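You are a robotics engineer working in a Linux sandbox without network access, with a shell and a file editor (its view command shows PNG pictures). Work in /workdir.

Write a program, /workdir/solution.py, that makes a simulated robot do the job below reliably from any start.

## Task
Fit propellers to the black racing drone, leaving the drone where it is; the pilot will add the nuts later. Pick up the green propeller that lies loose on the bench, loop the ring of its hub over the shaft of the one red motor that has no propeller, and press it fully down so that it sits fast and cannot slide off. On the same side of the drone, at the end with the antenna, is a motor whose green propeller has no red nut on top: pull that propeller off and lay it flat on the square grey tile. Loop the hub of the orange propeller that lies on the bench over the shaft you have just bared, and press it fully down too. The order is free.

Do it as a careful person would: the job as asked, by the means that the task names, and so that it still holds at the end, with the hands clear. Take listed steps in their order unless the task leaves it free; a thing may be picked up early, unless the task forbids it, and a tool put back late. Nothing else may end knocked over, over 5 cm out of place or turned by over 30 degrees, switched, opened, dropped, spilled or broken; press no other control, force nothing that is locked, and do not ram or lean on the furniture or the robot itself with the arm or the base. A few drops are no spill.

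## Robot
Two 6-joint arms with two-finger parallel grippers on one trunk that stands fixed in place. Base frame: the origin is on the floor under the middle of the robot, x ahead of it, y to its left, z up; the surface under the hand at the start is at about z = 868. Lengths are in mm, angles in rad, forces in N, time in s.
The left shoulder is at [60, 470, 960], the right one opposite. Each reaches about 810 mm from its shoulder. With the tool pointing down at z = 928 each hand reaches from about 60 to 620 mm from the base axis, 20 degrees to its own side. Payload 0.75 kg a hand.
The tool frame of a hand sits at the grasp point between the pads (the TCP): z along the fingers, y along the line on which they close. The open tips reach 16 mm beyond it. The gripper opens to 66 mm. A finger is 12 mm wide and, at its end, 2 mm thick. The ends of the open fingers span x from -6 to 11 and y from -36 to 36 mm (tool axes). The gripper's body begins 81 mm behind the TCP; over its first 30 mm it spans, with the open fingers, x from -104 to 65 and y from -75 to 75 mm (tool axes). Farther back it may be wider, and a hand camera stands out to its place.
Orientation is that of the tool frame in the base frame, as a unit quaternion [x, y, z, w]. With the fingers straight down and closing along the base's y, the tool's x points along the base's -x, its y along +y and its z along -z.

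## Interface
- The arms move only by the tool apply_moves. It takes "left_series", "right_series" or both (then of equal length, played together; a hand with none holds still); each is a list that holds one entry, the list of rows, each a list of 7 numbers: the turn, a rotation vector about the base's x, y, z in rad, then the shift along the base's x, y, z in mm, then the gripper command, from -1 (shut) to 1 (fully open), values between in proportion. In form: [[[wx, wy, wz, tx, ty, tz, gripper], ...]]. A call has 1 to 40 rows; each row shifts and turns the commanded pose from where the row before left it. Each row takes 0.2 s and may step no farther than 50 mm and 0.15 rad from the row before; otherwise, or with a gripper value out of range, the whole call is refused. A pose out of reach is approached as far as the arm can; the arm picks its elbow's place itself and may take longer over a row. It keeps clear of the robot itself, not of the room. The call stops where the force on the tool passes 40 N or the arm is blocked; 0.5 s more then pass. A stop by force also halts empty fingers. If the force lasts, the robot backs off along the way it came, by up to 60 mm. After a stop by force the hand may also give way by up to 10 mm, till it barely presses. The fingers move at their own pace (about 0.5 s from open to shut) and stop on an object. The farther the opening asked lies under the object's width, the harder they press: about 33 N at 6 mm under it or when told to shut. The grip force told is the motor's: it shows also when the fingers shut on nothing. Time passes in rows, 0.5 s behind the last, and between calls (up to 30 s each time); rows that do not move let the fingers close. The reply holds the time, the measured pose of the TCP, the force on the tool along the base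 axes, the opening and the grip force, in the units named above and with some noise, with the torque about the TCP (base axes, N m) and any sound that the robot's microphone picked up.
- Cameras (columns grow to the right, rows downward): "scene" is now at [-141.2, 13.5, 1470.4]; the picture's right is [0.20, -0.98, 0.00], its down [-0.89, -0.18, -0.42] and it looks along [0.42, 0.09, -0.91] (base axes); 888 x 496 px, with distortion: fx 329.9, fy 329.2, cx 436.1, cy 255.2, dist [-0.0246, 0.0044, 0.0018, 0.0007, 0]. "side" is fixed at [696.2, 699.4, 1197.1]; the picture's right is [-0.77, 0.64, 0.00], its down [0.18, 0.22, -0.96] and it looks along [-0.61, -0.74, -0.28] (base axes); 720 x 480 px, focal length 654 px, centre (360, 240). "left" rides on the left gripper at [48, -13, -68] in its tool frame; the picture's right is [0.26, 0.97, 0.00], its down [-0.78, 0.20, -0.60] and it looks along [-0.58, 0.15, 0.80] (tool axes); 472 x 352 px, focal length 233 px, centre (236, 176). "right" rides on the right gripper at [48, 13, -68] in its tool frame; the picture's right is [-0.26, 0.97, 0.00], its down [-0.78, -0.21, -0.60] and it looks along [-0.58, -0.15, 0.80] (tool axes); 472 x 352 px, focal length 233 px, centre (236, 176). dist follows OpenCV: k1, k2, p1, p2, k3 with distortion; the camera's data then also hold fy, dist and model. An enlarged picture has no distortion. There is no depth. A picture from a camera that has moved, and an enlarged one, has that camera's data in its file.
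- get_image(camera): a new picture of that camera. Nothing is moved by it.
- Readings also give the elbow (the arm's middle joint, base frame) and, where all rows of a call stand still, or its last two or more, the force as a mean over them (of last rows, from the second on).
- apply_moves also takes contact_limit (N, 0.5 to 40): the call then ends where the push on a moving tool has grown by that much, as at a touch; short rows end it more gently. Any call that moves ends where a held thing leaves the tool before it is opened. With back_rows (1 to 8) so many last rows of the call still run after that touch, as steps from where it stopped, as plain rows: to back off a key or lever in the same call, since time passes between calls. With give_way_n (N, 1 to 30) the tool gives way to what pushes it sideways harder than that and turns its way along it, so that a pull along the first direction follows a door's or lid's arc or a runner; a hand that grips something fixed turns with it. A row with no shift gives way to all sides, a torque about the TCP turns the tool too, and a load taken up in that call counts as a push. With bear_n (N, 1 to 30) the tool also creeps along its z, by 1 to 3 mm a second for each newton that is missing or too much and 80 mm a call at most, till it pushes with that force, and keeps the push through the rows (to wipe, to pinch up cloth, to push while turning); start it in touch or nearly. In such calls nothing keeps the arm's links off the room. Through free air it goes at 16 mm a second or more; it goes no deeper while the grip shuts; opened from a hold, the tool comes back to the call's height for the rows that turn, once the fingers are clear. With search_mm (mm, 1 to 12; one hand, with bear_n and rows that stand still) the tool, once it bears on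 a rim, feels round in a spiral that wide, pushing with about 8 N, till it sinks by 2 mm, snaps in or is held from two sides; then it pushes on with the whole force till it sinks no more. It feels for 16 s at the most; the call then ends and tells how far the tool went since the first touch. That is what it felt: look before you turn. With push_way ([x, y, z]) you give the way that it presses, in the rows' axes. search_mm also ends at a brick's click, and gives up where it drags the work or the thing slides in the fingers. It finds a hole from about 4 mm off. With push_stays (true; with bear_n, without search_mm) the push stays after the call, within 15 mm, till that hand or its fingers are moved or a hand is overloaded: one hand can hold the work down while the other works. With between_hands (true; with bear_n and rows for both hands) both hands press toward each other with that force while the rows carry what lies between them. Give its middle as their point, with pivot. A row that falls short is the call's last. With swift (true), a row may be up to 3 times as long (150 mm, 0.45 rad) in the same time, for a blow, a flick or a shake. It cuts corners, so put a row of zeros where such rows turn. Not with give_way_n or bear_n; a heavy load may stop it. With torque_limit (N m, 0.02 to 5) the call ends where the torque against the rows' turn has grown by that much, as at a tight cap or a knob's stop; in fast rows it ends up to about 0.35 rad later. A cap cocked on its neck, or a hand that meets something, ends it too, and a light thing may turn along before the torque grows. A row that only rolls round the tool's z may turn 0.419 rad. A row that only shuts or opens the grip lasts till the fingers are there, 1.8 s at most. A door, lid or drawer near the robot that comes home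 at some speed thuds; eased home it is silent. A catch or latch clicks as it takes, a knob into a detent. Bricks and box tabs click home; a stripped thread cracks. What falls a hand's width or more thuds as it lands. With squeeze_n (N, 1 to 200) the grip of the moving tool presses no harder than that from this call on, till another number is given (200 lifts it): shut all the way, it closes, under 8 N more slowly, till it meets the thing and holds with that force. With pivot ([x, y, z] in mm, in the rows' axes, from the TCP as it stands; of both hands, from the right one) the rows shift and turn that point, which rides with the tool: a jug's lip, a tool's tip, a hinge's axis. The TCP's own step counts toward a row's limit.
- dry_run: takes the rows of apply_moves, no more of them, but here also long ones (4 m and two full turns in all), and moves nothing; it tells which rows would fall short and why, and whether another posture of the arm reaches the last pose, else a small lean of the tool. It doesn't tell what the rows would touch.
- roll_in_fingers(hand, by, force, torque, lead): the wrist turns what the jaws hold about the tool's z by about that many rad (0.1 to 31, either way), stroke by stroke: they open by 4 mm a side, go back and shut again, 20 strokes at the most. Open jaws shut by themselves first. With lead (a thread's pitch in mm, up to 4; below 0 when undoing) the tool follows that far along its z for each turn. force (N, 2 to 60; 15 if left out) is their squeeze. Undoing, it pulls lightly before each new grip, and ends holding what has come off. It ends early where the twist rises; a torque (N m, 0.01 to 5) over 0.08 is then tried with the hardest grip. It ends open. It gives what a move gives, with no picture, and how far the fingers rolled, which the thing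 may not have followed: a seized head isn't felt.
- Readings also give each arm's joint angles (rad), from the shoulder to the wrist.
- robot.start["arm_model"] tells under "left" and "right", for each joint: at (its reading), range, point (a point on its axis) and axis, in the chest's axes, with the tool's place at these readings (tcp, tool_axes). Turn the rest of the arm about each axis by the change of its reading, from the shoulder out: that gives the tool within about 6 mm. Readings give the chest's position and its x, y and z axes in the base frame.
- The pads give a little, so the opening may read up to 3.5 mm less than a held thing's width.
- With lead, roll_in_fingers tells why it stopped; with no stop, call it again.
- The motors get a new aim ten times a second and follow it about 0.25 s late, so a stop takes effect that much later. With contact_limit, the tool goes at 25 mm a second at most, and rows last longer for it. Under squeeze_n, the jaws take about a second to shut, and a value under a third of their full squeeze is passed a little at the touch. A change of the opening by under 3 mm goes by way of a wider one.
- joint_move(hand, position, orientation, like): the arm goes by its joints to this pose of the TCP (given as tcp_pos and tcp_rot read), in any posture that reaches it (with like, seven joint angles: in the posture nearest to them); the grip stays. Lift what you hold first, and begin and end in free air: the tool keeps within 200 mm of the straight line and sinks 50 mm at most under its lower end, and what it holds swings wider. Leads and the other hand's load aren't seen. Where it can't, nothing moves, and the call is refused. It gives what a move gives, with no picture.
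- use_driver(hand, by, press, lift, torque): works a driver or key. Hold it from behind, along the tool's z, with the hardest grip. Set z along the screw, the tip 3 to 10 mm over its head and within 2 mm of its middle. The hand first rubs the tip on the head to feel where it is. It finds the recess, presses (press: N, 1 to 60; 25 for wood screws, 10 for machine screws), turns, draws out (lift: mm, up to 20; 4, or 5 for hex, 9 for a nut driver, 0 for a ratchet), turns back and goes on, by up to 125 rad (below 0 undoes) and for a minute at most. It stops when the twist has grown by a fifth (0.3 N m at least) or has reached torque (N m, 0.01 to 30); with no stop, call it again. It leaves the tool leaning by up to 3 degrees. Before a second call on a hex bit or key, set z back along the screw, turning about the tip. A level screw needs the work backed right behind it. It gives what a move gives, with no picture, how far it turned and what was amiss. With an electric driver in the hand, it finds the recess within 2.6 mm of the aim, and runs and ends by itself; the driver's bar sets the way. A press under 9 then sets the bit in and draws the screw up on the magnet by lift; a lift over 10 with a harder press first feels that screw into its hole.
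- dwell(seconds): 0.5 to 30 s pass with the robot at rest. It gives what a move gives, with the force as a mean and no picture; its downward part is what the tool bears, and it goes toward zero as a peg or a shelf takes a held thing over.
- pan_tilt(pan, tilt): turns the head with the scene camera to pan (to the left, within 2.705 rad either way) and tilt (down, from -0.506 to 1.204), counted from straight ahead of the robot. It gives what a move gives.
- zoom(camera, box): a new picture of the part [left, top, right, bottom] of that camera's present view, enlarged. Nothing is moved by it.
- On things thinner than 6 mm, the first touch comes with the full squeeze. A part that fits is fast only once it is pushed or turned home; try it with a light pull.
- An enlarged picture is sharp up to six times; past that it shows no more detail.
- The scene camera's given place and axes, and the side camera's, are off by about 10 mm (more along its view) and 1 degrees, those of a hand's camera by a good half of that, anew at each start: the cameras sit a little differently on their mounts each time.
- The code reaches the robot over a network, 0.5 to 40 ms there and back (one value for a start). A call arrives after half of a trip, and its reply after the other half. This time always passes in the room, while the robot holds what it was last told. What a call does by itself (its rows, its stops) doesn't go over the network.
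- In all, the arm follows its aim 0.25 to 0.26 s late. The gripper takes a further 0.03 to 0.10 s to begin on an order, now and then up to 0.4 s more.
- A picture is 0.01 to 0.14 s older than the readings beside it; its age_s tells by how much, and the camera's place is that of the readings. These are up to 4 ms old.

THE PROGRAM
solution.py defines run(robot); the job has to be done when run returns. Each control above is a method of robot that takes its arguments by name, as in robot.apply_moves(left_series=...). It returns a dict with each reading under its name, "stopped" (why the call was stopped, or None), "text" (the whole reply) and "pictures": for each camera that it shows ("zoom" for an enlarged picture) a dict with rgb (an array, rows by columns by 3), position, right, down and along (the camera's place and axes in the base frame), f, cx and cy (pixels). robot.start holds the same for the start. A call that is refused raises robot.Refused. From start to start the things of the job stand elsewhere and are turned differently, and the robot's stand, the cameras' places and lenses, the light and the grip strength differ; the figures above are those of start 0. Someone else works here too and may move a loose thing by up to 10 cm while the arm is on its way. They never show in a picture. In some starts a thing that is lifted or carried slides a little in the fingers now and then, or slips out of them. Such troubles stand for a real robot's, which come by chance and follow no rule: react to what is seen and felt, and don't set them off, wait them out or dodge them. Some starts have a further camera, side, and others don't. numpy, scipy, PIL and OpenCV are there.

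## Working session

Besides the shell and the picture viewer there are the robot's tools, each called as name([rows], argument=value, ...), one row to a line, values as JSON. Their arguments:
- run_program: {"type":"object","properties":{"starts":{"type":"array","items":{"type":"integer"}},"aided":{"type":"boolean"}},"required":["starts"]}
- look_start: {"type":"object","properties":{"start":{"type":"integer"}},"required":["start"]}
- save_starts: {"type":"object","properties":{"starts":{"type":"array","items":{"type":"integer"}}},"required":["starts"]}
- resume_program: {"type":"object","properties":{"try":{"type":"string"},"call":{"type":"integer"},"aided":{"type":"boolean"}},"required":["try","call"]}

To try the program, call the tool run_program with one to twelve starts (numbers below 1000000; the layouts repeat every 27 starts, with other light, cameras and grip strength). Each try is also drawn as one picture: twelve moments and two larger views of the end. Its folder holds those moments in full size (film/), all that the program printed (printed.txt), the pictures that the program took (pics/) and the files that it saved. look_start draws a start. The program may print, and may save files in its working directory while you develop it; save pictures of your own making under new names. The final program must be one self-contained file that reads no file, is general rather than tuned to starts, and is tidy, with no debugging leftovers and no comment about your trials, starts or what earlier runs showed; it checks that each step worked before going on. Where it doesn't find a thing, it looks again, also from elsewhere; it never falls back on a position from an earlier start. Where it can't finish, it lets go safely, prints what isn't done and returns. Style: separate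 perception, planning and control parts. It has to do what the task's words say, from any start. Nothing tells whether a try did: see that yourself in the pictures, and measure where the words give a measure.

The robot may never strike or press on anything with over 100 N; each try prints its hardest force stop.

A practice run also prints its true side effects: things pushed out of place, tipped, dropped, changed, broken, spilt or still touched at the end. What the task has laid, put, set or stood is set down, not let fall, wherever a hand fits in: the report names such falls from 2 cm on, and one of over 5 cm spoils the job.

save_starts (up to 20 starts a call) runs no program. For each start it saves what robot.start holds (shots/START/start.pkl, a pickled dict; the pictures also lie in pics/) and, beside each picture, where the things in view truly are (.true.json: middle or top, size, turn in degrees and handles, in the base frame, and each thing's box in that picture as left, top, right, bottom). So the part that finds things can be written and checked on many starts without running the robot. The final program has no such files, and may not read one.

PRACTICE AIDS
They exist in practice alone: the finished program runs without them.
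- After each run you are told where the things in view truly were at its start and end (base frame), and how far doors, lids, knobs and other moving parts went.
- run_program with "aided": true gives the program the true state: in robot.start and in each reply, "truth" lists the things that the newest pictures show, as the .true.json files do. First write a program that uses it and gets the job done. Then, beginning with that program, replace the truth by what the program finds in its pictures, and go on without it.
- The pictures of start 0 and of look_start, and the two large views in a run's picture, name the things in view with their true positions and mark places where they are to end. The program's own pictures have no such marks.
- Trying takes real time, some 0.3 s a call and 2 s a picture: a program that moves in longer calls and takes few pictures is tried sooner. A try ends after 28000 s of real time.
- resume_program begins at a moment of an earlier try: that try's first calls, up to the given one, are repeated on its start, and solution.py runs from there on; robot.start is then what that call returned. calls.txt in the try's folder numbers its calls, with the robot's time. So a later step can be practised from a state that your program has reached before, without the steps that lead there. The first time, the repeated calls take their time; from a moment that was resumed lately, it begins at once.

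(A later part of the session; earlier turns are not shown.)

```bash
cd /workdir; cat fin/p7_control.py fin/p9_job.py fin/z_dev.py
```

```text
# ======================================================================
# Control
# ======================================================================

class Rig:
    """The robot, with its newest readings."""

    def __init__(self, robot):
        self.robot, self.readings = robot, robot.start
        self.head = self.outlook = None
        self.snapped = False        # a hub was heard to snap on, and not to pop off again
        self.arms = [Arm(self, name) for name in ("left", "right")]

    def call(self, name, **arguments):
        try:
            reply = getattr(self.robot, name)(**arguments)
        except self.robot.Refused as refusal:
            raise Trouble(f"{name} was refused: {refusal}") from None
        if "left_tcp_pos" in reply:
            self.readings = reply
        for sound in re.findall(r"\b(snap|pop)\b", " ".join(re.findall(r"heard:.*", reply["text"]))):
            self.snapped = sound == "snap"
        return reply

    def zoom(self, name, camera, point, times):
        half = camera.size / times / 2
        middle = np.clip(camera.project(point), half, camera.size - half)
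        box = np.r_[middle - half, middle + half].tolist()
        return View.of(self.call("zoom", camera=name, box=box)["pictures"]["zoom"])

    def turn_head(self, pan, tilt):
        if self.outlook != (pan, tilt):
            self.call("pan_tilt", pan=pan, tilt=tilt)
            self.head = View.of(self.call("get_image", camera="scene")["pictures"]["scene"])
            self.outlook = (pan, tilt)

    def look(self, point, times=6.0):
        return self.zoom("scene", self.head, point, times)


class Arm:
    """One arm with its gripper and its camera."""

    # The joints are springs (N m / rad) that stick until their aim leads them by the dead band (rad).
    STIFFNESS = np.array([130.0, 150.0, 330.0, 25.0, 110.0, 20.0])
    IDLE_TORQUE = np.array([0.0, 0.8, 0.25, 0.0, 0.0, 0.0])
    DEAD_BAND = np.array([3.0, 19.0, 6.0, 5.0, 3.5, 4.0]) * 1e-3
    SLACK = DEAD_BAND * [0.6, 1.0, 0.6, 1.0, 0.6, 1.0]      # what a joint has not made up of it when a move ends

    def __init__(self, rig, name):
        self.rig, self.name = rig, name
        start = rig.readings
        self.chain = Chain(start["arm_model"][name], start["chest position"], start["chest axes"])
        self.lens = View.of(start["pictures"][name])
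        self.mount = self.hand.relate(Pose(self.lens.position, self.lens.axes))
        self.posture = [*self.reading("joint angles")[:-1].tolist(), 0.0]
        self.opening = FULL_OPENING
        self.side = np.sign(self.chain.shoulder[1])     # the way that the wrist is rolled
        self.calibrated = False
        self.held = None        # the propeller between the fingers, in the hand's frame

    def reading(self, key):
        return np.array(self.rig.readings[f"{self.name}_{key}"], float)

    @property
    def hand(self):
        axes = Rotation.from_quat(self.reading("tcp_rot")).as_matrix()
        return Pose(self.reading("tcp_pos") + axes @ FINGERTIPS, axes)

    @property
    def width(self):
        return float(self.reading("width"))

    @property
    def squeezes(self):
        return self.reading("finger_force") > 3.0

    @property
    def load(self):
        """The held propeller in the base frame."""
        return self.hand.carry(self.held)

    def joint_state(self):
        """The Jacobian, and the torque that the joints feel from outside or from their friction."""
        _, axes, jacobian = self.chain.forward(self.reading("joint angles")[self.chain.used])
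        at_wrist = jacobian[:3] + np.cross(jacobian[3:].T, -self.chain.hand_length * axes[:, 2]).T
        return jacobian, at_wrist.T @ self.reading("wrist_force") / 1000 + jacobian[3:].T @ self.reading("wrist_torque")

    def lead(self):
        """How far each joint's aim now leads it against its friction."""
        lead = (self.IDLE_TORQUE - self.joint_state()[1]) / self.STIFFNESS
        return np.clip(lead, -self.DEAD_BAND, self.DEAD_BAND) * [0.5, 1, 1, 0.5, 1, 0.5]

    def against_friction(self, steps):
        """These steps, made longer where a joint sets off or turns back by what its friction will swallow."""
        angles, lead = self.reading("joint angles")[self.chain.used], self.lead()
        offset = self.chain.forward(angles)[2] @ lead
        for step in steps:
            jacobian = self.chain.forward(angles)[2]
            turns = np.linalg.lstsq(jacobian, np.roll(step, 3), rcond=1e-5)[0]
            lead = lead + (np.sign(turns) * self.SLACK - lead) * np.minimum(abs(turns) / 0.004, 1)
            step, offset = step + np.roll(jacobian @ lead - offset, 3), jacobian @ lead
            angles = angles + turns
            count = int(max(np.linalg.norm(step[:3]) / 0.145, np.linalg.norm(step[3:]) / 45)) + 1
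            yield from [step / count] * count

    def picture(self, point, times):
        """An enlarged picture, placed by the hand's pose and the camera's mount."""
        mount = self.hand.carry(self.mount)
        view = self.rig.zoom(self.name, replace(self.lens, position=mount.place, axes=mount.axes), point, times)
        mount = self.hand.carry(self.mount)
        return replace(view, position=mount.place, axes=mount.axes)

    def look(self, point, times):
        """An enlarged picture without what the fingers hide."""
        view = self.picture(point, times)
        return view.behind(self.hand.at(body) for body in finger_bodies(self.width, 70))

    def see_fingers(self):
        """Where the camera, as it is taken to sit, sees the fingertips; they must stand against something light."""
        sights = []
        for opening, times in ((FULL_OPENING, 1.7), (READY_OPENING, 4.0)):
            self.grip(opening)
            view = self.picture(self.hand.place, times)
            sights += [replace(view, position=self.mount.place, axes=self.mount.axes), self.width]
        return fit_fingers(*sights)

    def calibrate(self, fingers):
        self.mount = replace(self.mount, place=self.mount.place - fingers.place)
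        self.calibrated = True

    def play(self, steps):
        grip = 2 * self.opening / FULL_OPENING - 1
        rows = [[*map(float, step), grip] for step in steps]
        for first in range(0, len(rows), 40):
            stopped = self.rig.call("apply_moves", **{f"{self.name}_series": [rows[first:first + 40]]})["stopped"]
            if stopped:
                raise Trouble(f"the {self.name} arm was stopped: {stopped}")

    def grip(self, opening):
        self.opening = opening
        self.play([np.zeros(6)] * 3)

    def is_near(self, goal, length, angle):
        miss = goal.relate(self.hand)
        return np.linalg.norm(miss.place) < length and np.linalg.norm(rotvec_of(miss.axes)) < angle

    def travel(self, goal, pace=30.0):
        self.play(self.against_friction(path_rows(self.chain, self.hand, goal, pace)))
        if not self.is_near(goal, 50.0, 0.25):
            raise Trouble(f"the {self.name} hand does not get where it should")

    def swing(self, goal):
        """Goes by the joints, which also takes the wrist the long way round; for free air only."""
        self.rig.call("joint_move", hand=self.name, position=goal.at(-FINGERTIPS).tolist(),
                      orientation=Rotation.from_matrix(goal.axes).as_quat().tolist(), like=self.posture)

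    def rise_to(self, level):
        if self.hand.place[2] < level - 5:
            self.travel(replace(self.hand, place=at_level(self.hand.place, level)), 20.0)

    def park(self, outward=0.0):
        goal = parking_pose(self.chain, self.side, outward)
        if self.is_near(goal, 30.0, 0.2):
            return
        with contextlib.suppress(Trouble):
            self.rise_to(HOVER_LEVEL + 60)
            if self.side * roll_of(self.chain, self.hand) > -LEAST_ROLL:
                return self.travel(goal)
        if self.hand.place[2] < HOVER_LEVEL + 40:
            raise Trouble(f"the {self.name} hand does not get up from the work")
        self.swing(goal)

    def nudge(self, shift):
        """A short move, with the command made longer by what the joints' friction will swallow."""
        jacobian, lead = self.joint_state()[0], self.lead()
        inverse, command = np.linalg.pinv(jacobian)[:, :3], np.zeros(3)
        for _ in range(300):
            aim = lead + inverse @ command
            miss = shift - jacobian[:3] @ (aim - np.clip(aim, -self.SLACK, self.SLACK))
            if np.linalg.norm(miss) < 0.1:
                break
            command += 0.3 * miss
        count = max(4, int(np.linalg.norm(command) / 5))
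        self.play([np.r_[0, 0, 0, command] / count] * count + [np.zeros(6)] * 2)

    def relax(self):
        """Takes the command back to where the joints are, so that the hand no longer presses on anything."""
        jacobian, torque = self.joint_state()
        twist = jacobian @ (torque / self.STIFFNESS)
        self.play([np.roll(twist, 3) / 3] * 3 + [np.zeros(6)] * 2)

    def settle(self, target, point, across, along, tries):
        """Nudges a point of the hand's frame to the target, to within `across` level and `along` upright."""
        for _ in range(tries):
            miss = target - self.hand.at(point)
            if np.linalg.norm(miss[:2]) < across and abs(miss[2]) < along:
                break
            self.nudge(miss)


class Creep:
    """Moves a hand by tenths of a millimetre: inside their dead band the joints creep smoothly to their aim."""
    TIMES = np.array([18.0, 35.0, 8.0, 15.0, 8.0, 15.0])
    BAND = np.array([3.0, 15.0, 5.0, 4.5, 3.0, 3.0]) * 1e-3
    RESTS = 8

    def __init__(self, arm):
        self.arm = arm
        self.lead = self.felt_lead()
        self.gain = 1 - np.exp(-(0.2 * self.RESTS + 0.7) / self.TIMES)

    def felt_lead(self):
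        return np.clip(-self.arm.joint_state()[1] / Arm.STIFFNESS, -self.BAND, self.BAND)

    def step(self, shift):
        jacobian = self.arm.joint_state()[0]
        inverse, linear = np.linalg.pinv(jacobian)[:, :3], jacobian[:3]

        def cost(command):
            lead = self.lead + inverse @ command
            excess = lead - np.clip(lead, -0.7 * self.BAND, 0.7 * self.BAND)
            return np.r_[(linear @ (self.gain * lead) - shift) * [1, 1, 0.35], 2 * excess / self.BAND, 0.02 * command]

        command = np.round(optimize.least_squares(cost, np.zeros(3)).x, 1)
        before, lead = self.arm.reading("tcp_pos"), self.lead + inverse @ command
        self.arm.play([np.r_[0, 0, 0, command]] + [np.zeros(6)] * self.RESTS)
        moved = self.arm.reading("tcp_pos") - before
        doubt = np.diag((self.gain * self.BAND) ** 2)
        surprise = doubt @ linear.T @ np.linalg.solve(linear @ doubt @ linear.T + 0.01 * np.eye(3),
                                                      moved - linear @ (self.gain * lead))
        lead = lead - self.gain * lead - surprise
        if np.linalg.norm(moved) < 1:
            lead += 0.125 * surprise / self.gain
        self.lead = 0.7 * lead + 0.3 * self.felt_lead()


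# ======================================================================
# The job
# ======================================================================

class Job:
    """Each step first looks whether it is done, and tells so; if it is not, it works at it once."""
    TRIES = 5
    # Pan and tilt of the head, and how far the parked hands make way.
    OUTLOOKS = ((0.0, 0.9, 0.0), (0.25, 1.0, 120.0), (-0.25, 0.8, -60.0))
    SURVEYED = np.array([[370.0, 250.0, BENCH], [370.0, -250.0, BENCH]])

    def __init__(self, robot):
        self.rig = Rig(robot)
        self.drone = self.tile = None
        self.rest = None        # where the propeller in hand can be put back
        self.sightings = {}     # where each propeller was last seen
        self.fast = set()

    def survey(self, what, find):
        """What `find` makes of the head camera's views, from one outlook after another."""
        for pan, tilt, outward in self.OUTLOOKS:
            for arm in self.rig.arms:
                arm.park(outward)
            self.rig.turn_head(pan, tilt)
            found = find([self.rig.look(point, 2.4) for point in self.SURVEYED])
            if found:
                return found
        raise Trouble(f"{what} is not to be seen")

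    def locate(self, name, paint, motor, goal):
        """Where the propeller of this name is, and whether it is on the motor."""
        others = [sighting for other, sighting in self.sightings.items() if other != name]
        self.sightings[name], mounted = self.survey(
            f"the {name} propeller", lambda views: find_propeller_for(views, paint, motor, goal, others))
        return self.sightings[name], mounted

    def arm_for(self, *things):
        places = [thing.place for thing in things]
        arm = max(self.rig.arms, key=lambda arm: reach_margin(arm.chain, places))
        if reach_margin(arm.chain, places) < -30:
            raise Trouble("neither hand reaches both the propeller and its place")
        return arm

    def take(self, arm, guess, mounted):
        propeller = find_propeller(arm, guess, mounted)
        self.rest = None if mounted else propeller
        grasp(arm, propeller, self.drone.antenna + (propeller.place - guess.place if mounted else 0))

    def fit(self, paint, motor):
        """The propeller of this paint is to sit fast on this motor."""
        guess, mounted = self.locate(paint.name, paint, motor, motor)
        if mounted and paint in self.fast:
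            return True
        if not mounted:
            self.survey("a bare motor for it", lambda views: find_bare_motor(views, motor))
            self.rig.snapped = False
        self.fast.discard(paint)
        arm = self.arm_for(guess, motor)
        ready_hand(arm, guess.place)
        shaft = None if mounted else measure_motor(arm, motor)
        self.take(arm, guess, mounted)
        if mounted:
            shaft = Pose(arm.load.at(-SEAT), arm.load.axes)
        else:
            lift(arm)
            carry(arm, stops_between(arm.load.place, shaft.place, self.drone))
            shaft = put_on_shaft(arm, shaft)
            self.rest = None
        press_home(arm, shaft)
        let_go(arm)
        if self.rig.snapped:
            self.fast.add(paint)
        return False

    def strip(self):
        """The propeller of the rear motor is to lie on the tile."""
        self.tile = self.survey("the tile", lambda views: find_tile(views) or self.tile)
        guess, mounted = self.locate("rear", GREEN, self.drone.rear, self.tile)
        if not mounted and apart(guess, self.tile) < TILE_SIDE / 4:
            return True
        arm = self.arm_for(guess, self.tile)
        ready_hand(arm, self.tile.place)
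        tile = measure_tile(arm, self.tile)
        self.take(arm, guess, mounted)
        if mounted:
            pull_off(arm)
        self.rest = tile
        lift(arm)
        set_down(arm, carry_to_tile(arm, tile).place)
        return False

    def recover(self):
        """Leaves what a hand still holds in a safe place, and opens the hands."""
        for arm in self.rig.arms:
            if arm.held and self.rest:
                with contextlib.suppress(Trouble):
                    put_back(arm, self.rest, self.drone)
            with contextlib.suppress(Trouble):
                release(arm)

    def attempt(self, step):
        """Works at the step until it is seen to be done; gives what stood in the way, or None."""
        reason = "it does not stay as it was left"
        for _ in range(self.TRIES):
            try:
                if step():
                    return None
            except Trouble as trouble:
                reason = str(trouble)
                self.recover()
        return reason

    def find_drone(self):
        self.drone = self.survey("the drone", lambda views: find_drone(views, self.rig.look))
        return True

    def run(self):
        reason = self.attempt(self.find_drone)
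        if reason:
            print(f"Nothing is done: {reason}.")
            return
        steps = {"laying the rear propeller on the tile": self.strip,
                 "fitting the green propeller": lambda: self.fit(GREEN, self.drone.front),
                 "fitting the orange propeller": lambda: self.fit(ORANGE, self.drone.rear)}
        for _ in range(2):
            reasons = {name: self.attempt(step) for name, step in steps.items()}
        with contextlib.suppress(Trouble):
            for arm in self.rig.arms:
                arm.park()
        for name, reason in reasons.items():
            print(f"Not done: {name}, as {reason}." if reason else f"Done: {name}.")


def run(robot):
    Job(robot).run()


# ---------------------------------------------------------------- dev hooks
import pickle, traceback, time as _time
np.set_printoptions(precision=2, suppress=True, linewidth=220)
SHOTS = []; _N = [0]; _RIG = [None]
def _png(a): return cv2.imencode('.png', np.ascontiguousarray(a))[1].tobytes()
_LOG = []
def _say(*a): _LOG.append(' '.join(map(str, ('#%d' % _N[0], *a))))
def _keep(name, v, marks=(), **extra):
    im = np.clip(v.rgb * (.6 + .4 * v.clear[..., None]), 0, 255).astype(np.uint8)
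    for p in marks: cv2.circle(im, tuple(np.round((np.clip(p, -99, 2000) - .5) * 16).astype(int).tolist()), 12, (0, 0, 255), -1, cv2.LINE_AA, 4)
    SHOTS.append(('%d %s' % (_N[0], name), im, dict(position=v.position, axes=v.axes, f=v.f, centre=v.centre, size=v.size, rgb=_png(v.rgb.astype(np.uint8)), clear=_png(v.clear), **extra)))
def _dump():
    pickle.dump({f'{k} {n}': d for k, (n, _, d) in enumerate(SHOTS)}, open('data.pkl', 'wb'))
    w, h, c, r = 315, 235, 6, 4
    for s in range(0, len(SHOTS), c * r):
        W = np.zeros((h * r, w * c, 3), np.uint8)
        for k, (n, i, _) in enumerate(SHOTS[s:s + c * r]):
            f = min(w / i.shape[1], h / i.shape[0]); i = cv2.resize(i, None, fx=f, fy=f, interpolation=cv2.INTER_AREA)[:h, :w].copy()
            cv2.putText(i, f'{s+k}: {n}', (3, 14), 0, .45, (0, 0, 0), 3); cv2.putText(i, f'{s+k}: {n}', (3, 14), 0, .45, (255, 255, 0))
            W[k // c * h:k // c * h + i.shape[0], k % c * w:k % c * w + i.shape[1]] = i
        cv2.imwrite(f'sheet{s//(c*r)}.jpg', W[:h * (-(-len(SHOTS[s:s + c * r]) // c)), :, ::-1], [1, 88])
def _ps(p): return 'None' if p is None else '%s tilt %s q %.2f' % (p.place, np.degrees(p.axis[:2]).round(1), p.quality)
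def _marks(v, parts, p): return np.vstack([outline(v, part, p, 6)[1] for part in parts])
def _pd(p): return dict(place=p.place, pax=p.axes, q=p.quality, paint=getattr(getattr(p, 'paint', None), 'name', None), sense=getattr(p, 'sense', 0))
def _wrap(owner, name, after=None, before=None):
    old = owner[name] if isinstance(owner, dict) else getattr(owner, name)
    def new(*a, **k):
        if before: before(*a, **k)
        r = old(*a, **k)
        if after: after(r, *a, **k)
        return r
    owner.__setitem__(name, new) if isinstance(owner, dict) else setattr(owner, name, new)
G = globals()
def _called(r, rig, name, **k):
    _N[0] += 1; _RIG[0] = rig
    if r.get('stopped'): _say('STOP', r['stopped'][:70])
    for l in r.get('text', '').splitlines():
        if 'heard' in l: _say(l)
    t = r.get('truth') or []
    if isinstance(t, dict): t = t.get('things', [])
    for x in t: _TRUTH[x['name']] = np.array(x['centre'])
_TRUTH = {}
_wrap(Rig, 'call', _called)
_wrap(Rig, 'look', lambda r, rig, p, times=6: times < 3 and _keep('scene', r))
_wrap(G, 'fit_hub', lambda r, v, g, *a: (_say('  hub', _ps(r)), _keep('hub %.2f' % r.quality, v, _marks(v, hub_parts(r.paint), r), guess=_pd(g), args=a, **_pd(r))))
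_wrap(G, 'fit_motor', lambda r, v, g, *a: (_say('  motor', _ps(r)), _keep('motor %.2f' % r.quality, v, _marks(v, BELL_PARTS + SHAFT_PARTS, r), guess=_pd(g), args=a, **_pd(r))))
def _bell(r, v, g, *a):
    if traceback.extract_stack()[-3].name != 'fit_motor': _say('  bell', _ps(r)); _keep('bell %.2f' % r.quality, v, _marks(v, BELL_PARTS, r), guess=_pd(g), args=a, **_pd(r))
_wrap(G, 'fit_bell', _bell)
_wrap(G, 'fit_shaft_top', lambda r, v, g, *a: _say('  ring moved', r.place - g.place, 'q %.2f' % r.quality))
_wrap(G, 'fit_blades', lambda r, v, g: (_say('  blades %.1f sense %d q %.2f' % (np.degrees(bearing(r.axes[:, 0])), r.sense, r.quality)), _keep('blades', v, v.project(np.vstack(propeller_bodies(r)[1:])), **_pd(r))))
_wrap(G, 'fit_fingers', lambda r, a, wa, b, wb: (_say('  fingers', r.place, 'q %.2f' % r.quality, wa, wb), _keep('fingers', a, a.project(np.vstack(finger_bodies(wa, 12)) + r.place), width=wa), _keep('fingers', b, b.project(np.vstack(finger_bodies(wb, 12)) + r.place), width=wb)))
def _spotted(kind):
    def f(r, v, *a, **k):
        _say('  ' + kind, [getattr(x, 'name', x) for x in a], k, ' '.join('(%.0f,%.0f %.2f)' % (*p.place[:2], p.quality) for p in r))
        if v.size[0] < 600: _keep(kind, v, [v.project(p.place) for p in r])
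    return f
_wrap(G, 'propellers_in', _spotted('props')); _wrap(G, 'bare_motors_in', _spotted('bare'))
_wrap(G, 'spot_tile', lambda r, v, l: (_say('  tile spot', _ps(r)), v.size[0] < 600 and _keep('tile', v, v.project(r.at(TILE_PARTS[0].points)), **_pd(r))))
_wrap(G, 'trace_tile', lambda r, v, g: (_say('  tile', _ps(r)), _keep('traced', v, v.project((r or g).at(TILE_PARTS[0].points)), guess=_pd(g), **_pd(r or g))))
_wrap(G, 'see_load', lambda r, arm: _say('  load err', grip_error(arm.held), 'tilt', np.degrees(np.arcsin(arm.held.axis[:2])).round(1), 'w', arm.width, arm.reading('finger_force')))
_wrap(G, 'choose_grip', lambda r, chain, p, *a: _say('  roll %.0f' % np.degrees(roll_of(chain, grip_pose(p, r, 3)))))
_wrap(G, 'sink_round_hub', lambda r, arm, p: _say('  SUNK', grip_error(arm.hand.relate(r))))
_wrap(Creep, 'step', lambda r, c, s: traceback.extract_stack()[-3].name == 'sink_round_hub' and _say('    creep', s.round(1), 'z %.1f' % c.arm.hand.place[2]))
_wrap(G, 'offset_from_shaft', lambda r, arm, m: traceback.extract_stack()[-3].name == 'loop_over_shaft' and _say('    beside', r[0][:2], 'above %.1f' % r[1]))
_wrap(Arm, 'travel', lambda r, arm, goal, *a: _say('  travel', arm.name, goal.place.round(), 'miss', (arm.hand.place - goal.place).round(1), 'rot %.1f' % np.degrees(np.linalg.norm(rotvec_of(arm.hand.axes @ goal.axes.T)))))
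_wrap(Arm, 'swing', lambda r, arm, goal: _say('  swing', arm.name, goal.place.round(), 'miss', (arm.hand.place - goal.place).round(1), 'rot %.1f' % np.degrees(np.linalg.norm(rotvec_of(arm.hand.axes @ goal.axes.T))), arm.reading('joint angles')))
_wrap(Arm, 'relax', lambda r, arm: _say('    relaxed F', arm.reading('wrist_force'), arm.reading('wrist_torque'), 'moved', (arm.hand.place - _B[0]).round(1)), lambda arm: _B.__setitem__(0, arm.hand.place))
_B = [0]
_wrap(Arm, 'nudge', lambda r, arm, s: _say('    nudge', s.round(1), 'got', (arm.hand.place - _B[0]).round(1), 'F', arm.reading('wrist_force')), lambda arm, s: _B.__setitem__(0, arm.hand.place))
_wrap(Arm, 'grip', lambda r, arm, o: _say('  grip', o, arm.width, arm.reading('finger_force')))
for _n in ('grasp', 'sink_round_hub', 'lift', 'let_go', 'find_motor', 'approach_shaft', 'loop_over_shaft', 'press_home', 'pull_off', 'carry_to_tile', 'measure_tile', 'set_down', 'find_propeller', 'carry', 'measure_motor', 'put_back'):
    _wrap(G, _n, None, lambda *a, n=_n, **k: _say(n.upper(), 't=%.0f' % _RIG[0].readings['time_s'], *(['%s %s' % (k[:14], v) for k, v in _TRUTH.items() if 'propeller' in k and 'right' not in k or 'left motor' in k])))
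_wrap(Trouble, '__init__', lambda r, s, *a: _say('TROUBLE', str(a[0])[:60]))
_run = run
def run(robot):
    try: _run(robot)
    except Exception: print(traceback.format_exc()[-700:])
    finally:
        _dump(); print('END t=%.0f calls %d cpu %.0f' % (_RIG[0].readings['time_s'], _N[0], _time.process_time())); open('log.txt', 'w').write('\n'.join(_LOG) + '\n'); print(*[l for l in _LOG if any(w in l for w in ('TROUBLE', 'heard', 'STOP'))][:14], sep='; ')
```

```bash
cd /workdir; cat fin/p8_skills.py; cat expA.py; grep travel runs/033*/log.txt | head -40
```

```text
# ======================================================================
# Skills: looking and moving with one hand
# ======================================================================

# How far behind and beside a thing the hand hovers to look for it.
CALIBRATION_LOOKOUTS = ((-20, 0), (20, 40), (-50, -40), (20, -40))
PROPELLER_LOOKOUTS = ((45, 0), (120, 30), (-20, -30), (45, 70), (45, -70))
MOTOR_LOOKOUTS = ((45, 0), (60, 30), (60, -30), (20, 0))
TILE_LOOKOUTS = ((20, 0), (50, 25), (0, -25))
LADEN_TILE_LOOKOUTS = ((30, 0), (60, 40), (60, -40), (100, 0))


def ready_hand(arm, place):
    """Brings the hand over a light, clear place and calibrates its camera there, once."""
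    if arm.calibrated:
        return
    sightings = []
    for back, aside in CALIBRATION_LOOKOUTS:
        arm.travel(hover_pose(arm.chain, place, HOVER_LEVEL, arm.side, back, aside))
        fingers = arm.see_fingers()
        alike = [earlier for earlier in sightings if np.linalg.norm(earlier.place - fingers.place) < 0.8]
        best = best_of([fingers, *alike])
        if best.quality > (0.35 if alike else 0.6):
            arm.calibrate(best)
            return
        sightings.append(fingers)
    raise Trouble(f"the {arm.name} camera does not make out the fingers")


def see_hub(arm, guess, reach=4.0, depth=6.0, times=5.0):
    hub = fit_hub(arm.look(guess.at(HUB_MIDDLE), times), guess, reach, depth, 0.08)
    if hub.quality < 0.45:
        raise Trouble(f"the {guess.paint.name} hub is not where it was")
    return hub


def see_blades(view, hub):
    propeller = fit_blades(view, hub)
    return propeller if propeller.quality > 0.3 else hub


def see_load(arm):
    """Measures anew how the hub sits between the fingers; gives the view."""
    view = arm.look(arm.load.at(HUB_MIDDLE), 5.0)
    hub = fit_hub(view, arm.load, 3, 3, 0.1)
    if hub.quality < 0.62:
        hub = best_of([hub, fit_hub(view, fit_hub(view, arm.load, 7, 8, 0.3), 2, 2, 0.3)])
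    if hub.quality < 0.4 or not arm.squeezes:
        raise Trouble(f"the {hub.paint.name} propeller has left the fingers")
    arm.held = arm.hand.relate(hub)
    return view


def look_past_load(arm):
    """The hand camera's whole view without what the held propeller hides."""
    see_load(arm)
    view = arm.look(arm.load.place, 1.05)
    arm.held = arm.hand.relate(see_blades(view, arm.load))
    return view.behind(propeller_bodies(arm.load))


def find_propeller(arm, guess, mounted):
    """Looks down for the propeller near the guess and measures it."""
    for back, aside in PROPELLER_LOOKOUTS:
        arm.travel(hover_pose(arm.chain, guess.place, HOVER_LEVEL, arm.side, back, aside))
        spotted = nearest(propellers_in(arm.look(guess.place, 1.05), guess.paint, mounted), guess,
                          60 if mounted else 150)
        if spotted is None:
            continue
        hub = fit_hub(arm.look(spotted.at(HUB_MIDDLE), 5.0), spotted, 7, 25, 0.08)
        propeller = fit_blades(arm.look(hub.place, 1.9), hub)
        if hub.quality > 0.45 and propeller.quality > 0.3:
            return propeller
    raise Trouble(f"the {arm.name} camera does not find the {guess.paint.name} propeller")


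def come_over(arm, propeller, antenna):
    """Brings the open fingers just above the hub, turned to fit between the blades; gives it as last seen."""
    yaw = choose_grip(arm.chain, propeller, antenna, arm.side, 0.7)
    side = np.sign(roll_of(arm.chain, grip_pose(propeller, yaw, GRIP_HEIGHT)))
    if side != arm.side:
        arm.park()
        arm.side = side
        arm.park()
        arm.travel(grip_pose(propeller, yaw, 100))
    arm.opening = READY_OPENING
    arm.travel(grip_pose(propeller, yaw, 45), 15.0)
    propeller = see_hub(arm, propeller, 14, 12, 3.5)
    propeller = see_blades(arm.look(propeller.place, 1.5), propeller)
    arm.travel(grip_pose(propeller, choose_grip(arm.chain, propeller, antenna, arm.side, np.inf), 26), 8.0)
    for height, across, along in ((18, 1.5, 2.5), (9.5, 1.5, 1.2)):
        propeller = see_hub(arm, propeller, 6)
        arm.settle(propeller.at(height * UP), GRIP_POINT, across, along, 2)
    return propeller


def sink_round_hub(arm, propeller):
    """Creeps down until the fingertips are deep enough or rest on the blades; gives the propeller as last seen."""
    creep, levels = Creep(arm), []
    for cycle in range(100):
        if cycle % 5 == 0:
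            propeller = see_hub(arm, propeller, 3)
        offset = propeller.local(arm.hand.at(GRIP_POINT))
        miss = np.linalg.norm(offset[:2])
        deep = offset[2] < GRIP_HEIGHT + 0.5
        if offset[2] < HUB_HEIGHT - 1.5:
            levels.append(arm.hand.place[2])
        resting = len(levels) > 12 and levels[-12] - levels[-1] < 0.3
        if resting or deep and miss < 0.9:
            break
        sinking = not deep and (miss < 1.5 or offset[2] > HUB_HEIGHT + 1)
        creep.step(propeller.axes @ np.r_[-0.6 * offset[:2], -0.45 * sinking])
    return see_hub(arm, propeller, 3)


def grasp(arm, propeller, antenna):
    """Takes the propeller by its hub, anew until the grip is deep enough to hold."""
    for leeway in (1.35, 1.35, 1.5, 1.5, 1.7):
        propeller = sink_round_hub(arm, come_over(arm, propeller, antenna))
        along, across, high = grip_error(arm.hand.relate(propeller))
        if abs(along) < 2.6 and abs(across) < 2.4 and high < leeway:
            arm.grip(HOLD_OPENING)
            arm.held = arm.hand.relate(propeller)
            see_load(arm)
            if sits_well(arm.held) and grip_error(arm.held)[2] < leeway:
                return
            propeller = let_go(arm)
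        else:
            arm.nudge(20 * propeller.axis)
    raise Trouble(f"the fingers do not get down round the {propeller.paint.name} hub")


def lift(arm):
    """Lifts the held propeller off what it lies on."""
    arm.nudge(10 * UP)
    see_load(arm)
    arm.rise_to(CARRY_LEVEL)


def carry(arm, stops):
    """Takes the held propeller from stop to stop; at each it must still sit deep in the fingers."""
    for stop in stops:
        arm.travel(easy_pose(arm.chain, stop, arm.side), CARRY_PACE)
        look_past_load(arm)
        if grip_error(arm.held)[2] > 2.2:
            raise Trouble(f"the {arm.held.paint.name} hub has slid in the fingers")


def let_go(arm):
    """Opens the fingers and draws them up clear of the hub and the shaft; gives where the propeller was left."""
    propeller = arm.load
    arm.grip(CLEAR_OPENING)
    arm.held = None
    for height in (9, 24):
        arm.nudge(propeller.at(height * UP) - arm.hand.at(GRIP_POINT))
    return propeller


def see_motor_from(arm, guess, height, out, reach):
    """Holds the hub this high over the motor, which shows between two blades, and measures the motor.

    Unless both bell and shaft are clearly seen, it gives the guess with no quality, turned toward what was seen.
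    """
    spot = seen_through_gap(arm.held, arm.mount.place, out, height)
    arm.travel(delivery_pose(easy_pose(arm.chain, guess.place, arm.side), spot, guess.place, guess.axis),
               CARRY_PACE if reach > 10 else 5.0)
    arm.settle(guess.place, spot.place, 3.0, 7.0, 1)
    see_load(arm)
    view = arm.look(guess.at(HUB_MIDDLE), 3.0 if reach > 10 else 3.5).behind(propeller_bodies(arm.load))
    motor = fit_motor(view, guess, reach, reach, 0.06)
    dot = fit_shaft_top(view, motor, 1.5)
    in_sight = view.shows(view.project(motor.at(BELL_BODY))).mean()
    if motor.quality > 0.45 and dot.quality > 0.5 and in_sight > 0.5 and abs(motor.place[2] - RIM_LEVEL) < 15:
        return dot
    if motor.quality > 0.35 and reach > 10:
        guess = replace(guess, place=view.on_level(view.project(motor.place), guess.place[2]))
    return replace(guess, quality=0.0)


def measure_motor(arm, guess):
    """Looks down with the empty hand for the bare motor near the guess, and measures it."""
    for back, aside in MOTOR_LOOKOUTS:
        arm.travel(hover_pose(arm.chain, guess.place, HOVER_LEVEL, arm.side, back, aside))
        spotted = nearest(bare_motors_in(arm.look(guess.place, 1.05)), guess, 60)
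        if spotted:
            motor = fit_motor(arm.look(spotted.at(HUB_MIDDLE), 4.0), spotted, 10, 15, 0.06)
            if motor.quality > 0.45 and abs(motor.place[2] - RIM_LEVEL) < 20:
                return motor
    raise Trouble(f"the {arm.name} camera does not find the bare motor")


def find_motor(arm, guess):
    """Carries the propeller to the bare motor and measures that motor; looks round if it is not at the guess."""
    for lookout in (None, *MOTOR_LOOKOUTS):
        motor = guess
        if lookout:
            arm.travel(hover_pose(arm.chain, guess.place, CARRY_LEVEL + 17, arm.side, *lookout), CARRY_PACE)
            motor = nearest(bare_motors_in(look_past_load(arm)), guess, 110)
        for out in (22, 26, 19) if motor else ():
            motor = see_motor_from(arm, motor, 43, out, 15)
            if motor.quality:
                return motor
    raise Trouble("the bare motor is no longer where it was")


def offset_from_shaft(arm, motor):
    """How far the held hub is beside the shaft's end, as a vector, and how far above it."""
    offset = arm.load.place - motor.at(SHAFT_TOP)
    above = offset @ motor.axis
    return offset - above * motor.axis, above


def approach_shaft(arm, motor):
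    """Lines the held hub up a little above the shaft; gives the motor as last seen."""
    for height, out in ((30, 19), (33, 22), (38, 20)):
        motor = see_motor_from(arm, motor, height, out, 6)
        if motor.quality:
            break
    else:
        raise Trouble("the bare motor is not made out")
    arm.settle(motor.at(SHAFT_TOP + 9 * UP), arm.held.place, 1.2, 2.0, 3)
    arm.settle(motor.at(SHAFT_TOP + 4.5 * UP), arm.held.place, 1.2, 1.2, 2)
    return motor


def loop_over_shaft(arm, motor):
    """Creeps down until the shaft is well inside the bore; gives the motor as last seen, or None."""
    creep = Creep(arm)
    for cycle in range(90):
        if cycle % 3 == 0:
            motor = track_motor(see_load(arm), arm.load, motor)
        beside, above = offset_from_shaft(arm, motor)
        miss = np.linalg.norm(beside)
        if not sits_well(arm.held) or (above < -1.5 and miss > 1.5):
            break
        if above < -3.0 and cycle % 3 == 0 and miss < 0.8:
            return motor if motor.quality > 0.65 else None
        sinking = miss < 0.25 or above > 2.5 + miss or above < -1.0
        creep.step(-0.7 * beside - 0.45 * sinking * motor.axis)
    return None


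def put_on_shaft(arm, guess):
    """Carries the held propeller to the motor near the guess and loops it over the shaft; gives that motor."""
    motor = find_motor(arm, guess)
    for _ in range(3):
        if not sits_well(arm.held):
            break
        looped = loop_over_shaft(arm, approach_shaft(arm, motor))
        if looped:
            return looped
        arm.nudge(14 * UP)
        see_load(arm)
    raise Trouble(f"the {arm.held.paint.name} hub does not go over the shaft")


def slide_along(arm, motor, step):
    """Moves the held hub along the shaft."""
    beside, _ = offset_from_shaft(arm, motor)
    arm.nudge(step * motor.axis - beside)


def press_home(arm, motor):
    """Presses the hub down the shaft until it snaps on, and a little more."""
    for _ in range(14):
        snapped = arm.rig.snapped
        to_go = motor.local(arm.load.place)[2] - SEAT[2]
        slide_along(arm, motor, -1.5 if snapped else -2.5)
        if snapped or to_go < -4.0:
            break


def pull_off(arm):
    """Draws the held propeller straight up off its shaft."""
    motor = Pose(arm.load.at(-SEAT), arm.load.axes)
    arm.rig.snapped = True
    for _ in range(12):
        if offset_from_shaft(arm, motor)[1] > 5:
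            break
        slide_along(arm, motor, 3.5)
    if arm.rig.snapped:
        view = see_load(arm).behind(propeller_bodies(arm.load))
        bell = fit_bell(view, replace(motor, place=motor.at(10 * UP)), 6, 14, 0.05)
        if bell.quality > 0.4 and offset_from_shaft(arm, bell)[1] < -3:
            arm.settle(motor.at(SEAT), arm.held.place, 1.0, 1.0, 4)
            let_go(arm)
            raise Trouble("the propeller does not come off its shaft")


def measure_tile(arm, guess):
    """Looks down between the open fingers for the tile near the guess, and measures it from close above."""
    arm.grip(FULL_OPENING)
    for back, aside in TILE_LOOKOUTS:
        arm.travel(hover_pose(arm.chain, guess.place, HOVER_LEVEL + 20, arm.side, back, aside))
        view = arm.look(guess.place, 1.05)
        tile = trace_tile(view, guess) or fit_tile(view)
        if tile and apart(tile, guess) < 60:
            arm.travel(hover_pose(arm.chain, tile.place, tile.place[2] + 50, arm.side, 0), 15.0)
            tile = trace_tile(arm.look(tile.place, 1.05), tile)
            arm.rise_to(HOVER_LEVEL + 20)
            if tile:
                arm.grip(READY_OPENING)
                return tile
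    raise Trouble(f"the {arm.name} camera does not find the tile")


def carry_to_tile(arm, tile):
    """Carries the propeller over the tile; gives where two sightings in a row agree that the tile lies."""
    lookouts = iter(LADEN_TILE_LOOKOUTS)
    for _ in range(6):
        arm.travel(hover_pose(arm.chain, tile.place, CARRY_LEVEL, arm.side, 15), CARRY_PACE)
        seen = trace_tile(look_past_load(arm), tile)
        if seen and apart(seen, tile) < 12:
            return seen
        for lookout in () if seen else lookouts:
            arm.travel(hover_pose(arm.chain, tile.place, HOVER_LEVEL + 12, arm.side, *lookout), CARRY_PACE)
            view = look_past_load(arm)
            seen = trace_tile(view, tile) or fit_tile(view)
            if seen:
                break
        if not seen or apart(seen, tile) > 125:
            break
        tile = seen
    raise Trouble("the tile is no longer where it was")


def set_down(arm, place):
    """Lowers the held propeller from straight above until its hub rests on this place, and lets go."""
    hand = easy_pose(arm.chain, place, arm.side)
    arm.travel(delivery_pose(hand, arm.held, at_level(place, max(arm.load.place[2], place[2] + 45)), UP), 15.0)
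    arm.travel(delivery_pose(hand, arm.held, place + 30 * UP, UP), 10.0)
    see_load(arm)
    arm.settle(place + 14 * UP, arm.held.place, 2.0, 2.0, 2)
    levels, pushes = [arm.hand.place[2]], []
    for _ in range(16):
        arm.nudge(at_level(0.5 * (place - arm.load.place), -2.5))
        levels.append(arm.hand.place[2])
        pushes.append(arm.reading("wrist_force")[2])
        bears = levels[-2] - levels[-1] < 0.8 and pushes[-1] > np.median(pushes) + 4
        if bears or len(levels) > 3 and levels[-4] - levels[-1] < 1.2:
            let_go(arm)
            return
    raise Trouble("the propeller touches nothing where it should lie")


def put_back(arm, spot, drone):
    """Lays the held propeller down at a spot that is known to be free."""
    see_load(arm)
    arm.nudge(14 * UP)
    arm.rise_to(CARRY_LEVEL)
    for stop in (*stops_between(arm.load.place, spot.place, drone), at_level(spot.place, CARRY_LEVEL)):
        arm.travel(easy_pose(arm.chain, stop, arm.side), CARRY_PACE)
    set_down(arm, spot.place)


def release(arm):
    """Opens a hand that is still shut and draws it up."""
    if arm.opening == HOLD_OPENING:
        arm.held = None
        arm.grip(CLEAR_OPENING)
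        arm.nudge(15 * UP)

def _run(robot):
    global HOLD_OPENING
    job = Job(robot); job.find_drone()
    guess, _ = job.locate('orange', ORANGE, job.drone.rear, job.drone.rear)
    arm = job.rig.arms[1]; ready_hand(arm, guess.place)
    home = guess.place.copy()
    for hold, pace in ((9, 30), (10.7, 30), (7, 30), (9, 10), (10.7, 10), (7, 10)):
        HOLD_OPENING = hold
        out = []
        try:
            guess = find_propeller(arm, guess, False)
            grasp(arm, guess, job.drone.antenna)
            out.append('%.1f/%.1f w%.1f f%.0f:' % (*grip_error(arm.held)[[0, 2]], arm.width, arm.reading('finger_force')))
            arm.nudge(10 * UP); arm.rise_to(BENCH + 35)
            for k in range(6):
                goal = easy_pose(arm.chain, at_level(home + [0, 0 if k % 2 else -170, 0], BENCH + 35), arm.side)
                arm.travel(goal, pace); see_load(arm)
                out.append('%.1f/%.1f' % tuple(grip_error(arm.held)[[0, 2]]))
            set_down(arm, guess.place)
        except Trouble as t:
            out.append(str(t)[-30:]); guess = replace(guess, place=at_level(arm.hand.place, BENCH)); release(arm); arm.rise_to(HOVER_LEVEL)
        print(hold, pace, *out)
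runs/033_start16/log.txt:#15   travel right [ 364. -284.  983.] miss [-1.5 -2.  -0.1] rot 0.8
runs/033_start16/log.txt:#20   travel right [ 300. -296.  983.] miss [2.2 0.2 3.6] rot 0.7
runs/033_start16/log.txt:#24   travel right [ 341. -273.  909.] miss [-2.5 -2.8 -4. ] rot 0.8
runs/033_start16/log.txt:#27   travel right [ 343. -278.  892.] miss [2.4 0.6 0.7] rot 0.5
runs/033_start16/log.txt:#68   travel right [ 343. -280.  903.] miss [ 0.2 -0.6 -0.1] rot 0.2
runs/033_start16/log.txt:#69   travel right [ 344. -458.  903.] miss [0.8 3.4 6.1] rot 1.4
runs/033_start16/log.txt:#71   travel right [ 344. -288.  903.] miss [-1.5 -3.6 -4.5] rot 1.1
runs/033_start16/log.txt:#73   travel right [ 344. -458.  903.] miss [1.1 3.1 5. ] rot 0.9
runs/033_start16/log.txt:#75   travel right [ 344. -288.  903.] miss [-1.9 -4.1 -4.6] rot 1.0
runs/033_start16/log.txt:#77   travel right [ 344. -458.  903.] miss [1.6 3.5 5. ] rot 0.8
runs/033_start16/log.txt:#79   travel right [ 344. -288.  903.] miss [-2.2 -3.7 -4.2] rot 1.1
runs/033_start16/log.txt:#81   travel right [ 340. -273.  913.] miss [-1.3 -0.3 -3. ] rot 0.7
runs/033_start16/log.txt:#82   travel right [ 340. -273.  898.] miss [2.2 1.7 1.8] rot 0.3
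runs/033_start16/log.txt:#93   travel right [ 297. -283.  983.] miss [0.7 1.5 1.5] rot 0.6
runs/033_start16/log.txt:#97   travel right [ 340. -263.  908.] miss [-0.  -0.7  0.9] rot 0.3
runs/033_start16/log.txt:#100   travel right [ 343. -267.  894.] miss [ 0.8 -0.5 -0.6] rot 0.2
runs/033_start16/log.txt:#154   travel right [ 346. -270.  913.] miss [2.4 0.3 3.2] rot 0.4
runs/033_start16/log.txt:#157   travel right [ 345. -267.  894.] miss [ 0.8 -0.3  0.8] rot 0.3
runs/033_start16/log.txt:#204   travel right [ 345. -269.  903.] miss [ 0.5 -0.1  0.7] rot 0.0
runs/033_start16/log.txt:#205   travel right [ 344. -458.  903.] miss [0.6 4.  7.5] rot 1.1
runs/033_start16/log.txt:#207   travel right [ 344. -288.  903.] miss [-1.  -4.7 -5.1] rot 0.8
runs/033_start16/log.txt:#209   travel right [ 344. -458.  903.] miss [0.9 3.6 5.6] rot 1.0
runs/033_start16/log.txt:#211   travel right [ 344. -288.  903.] miss [-1.7 -3.4 -4.6] rot 0.8
runs/033_start16/log.txt:#216   travel right [ 343. -455.  983.] miss [0.3 0.7 1.9] rot 0.4
runs/033_start16/log.txt:#217   travel right [ 302. -441.  983.] miss [2.4 0.1 6.3] rot 1.8
runs/033_start16/log.txt:#221   travel right [ 343. -448.  909.] miss [-3.6 -0.8 -2.5] rot 0.9
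runs/033_start16/log.txt:#224   travel right [ 343. -454.  890.] miss [2.4 0.3 1.8] rot 0.3
runs/033_start16/log.txt:#266   travel right [ 342. -456.  903.] miss [ 0.1  1.4 -0.3] rot 0.7
runs/033_start16/log.txt:#267   travel right [ 344. -458.  903.] miss [2.6 1.  4.8] rot 0.9
runs/033_start16/log.txt:#269   travel right [ 344. -288.  903.] miss [-2.5 -3.8 -3.9] rot 0.7
runs/033_start16/log.txt:#271   travel right [ 344. -458.  903.] miss [1.3 3.2 2.9] rot 0.7
runs/033_start16/log.txt:#273   travel right [ 344. -288.  903.] miss [-2.  -3.8 -3.5] rot 1.0
runs/033_start16/log.txt:#275   travel right [ 344. -458.  903.] miss [1.5 5.  5.5] rot 1.1
runs/033_start16/log.txt:#277   travel right [ 344. -288.  903.] miss [-2.4 -5.2 -4.8] rot 1.4
runs/033_start16/log.txt:#279   travel right [ 343. -448.  912.] miss [2.3 4.  5.2] rot 1.7
runs/033_start16/log.txt:#280   travel right [ 343. -448.  897.] miss [ 0.2 -0.7  0.5] rot 0.3
runs/033_start16/log.txt:#291   travel right [ 300. -434.  983.] miss [ 1.3 -0.1  1.9] rot 0.6
runs/033_start16/log.txt:#295   travel right [ 347. -437.  908.] miss [1.  1.  1.9] rot 0.3
runs/033_start16/log.txt:#298   travel right [ 349. -443.  893.] miss [-0.3 -1.1 -1.4] rot 0.6
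runs/033_start16/log.txt:#353   travel right [ 348. -445.  903.] miss [0.2 0.2 1.7] rot 0.7
```

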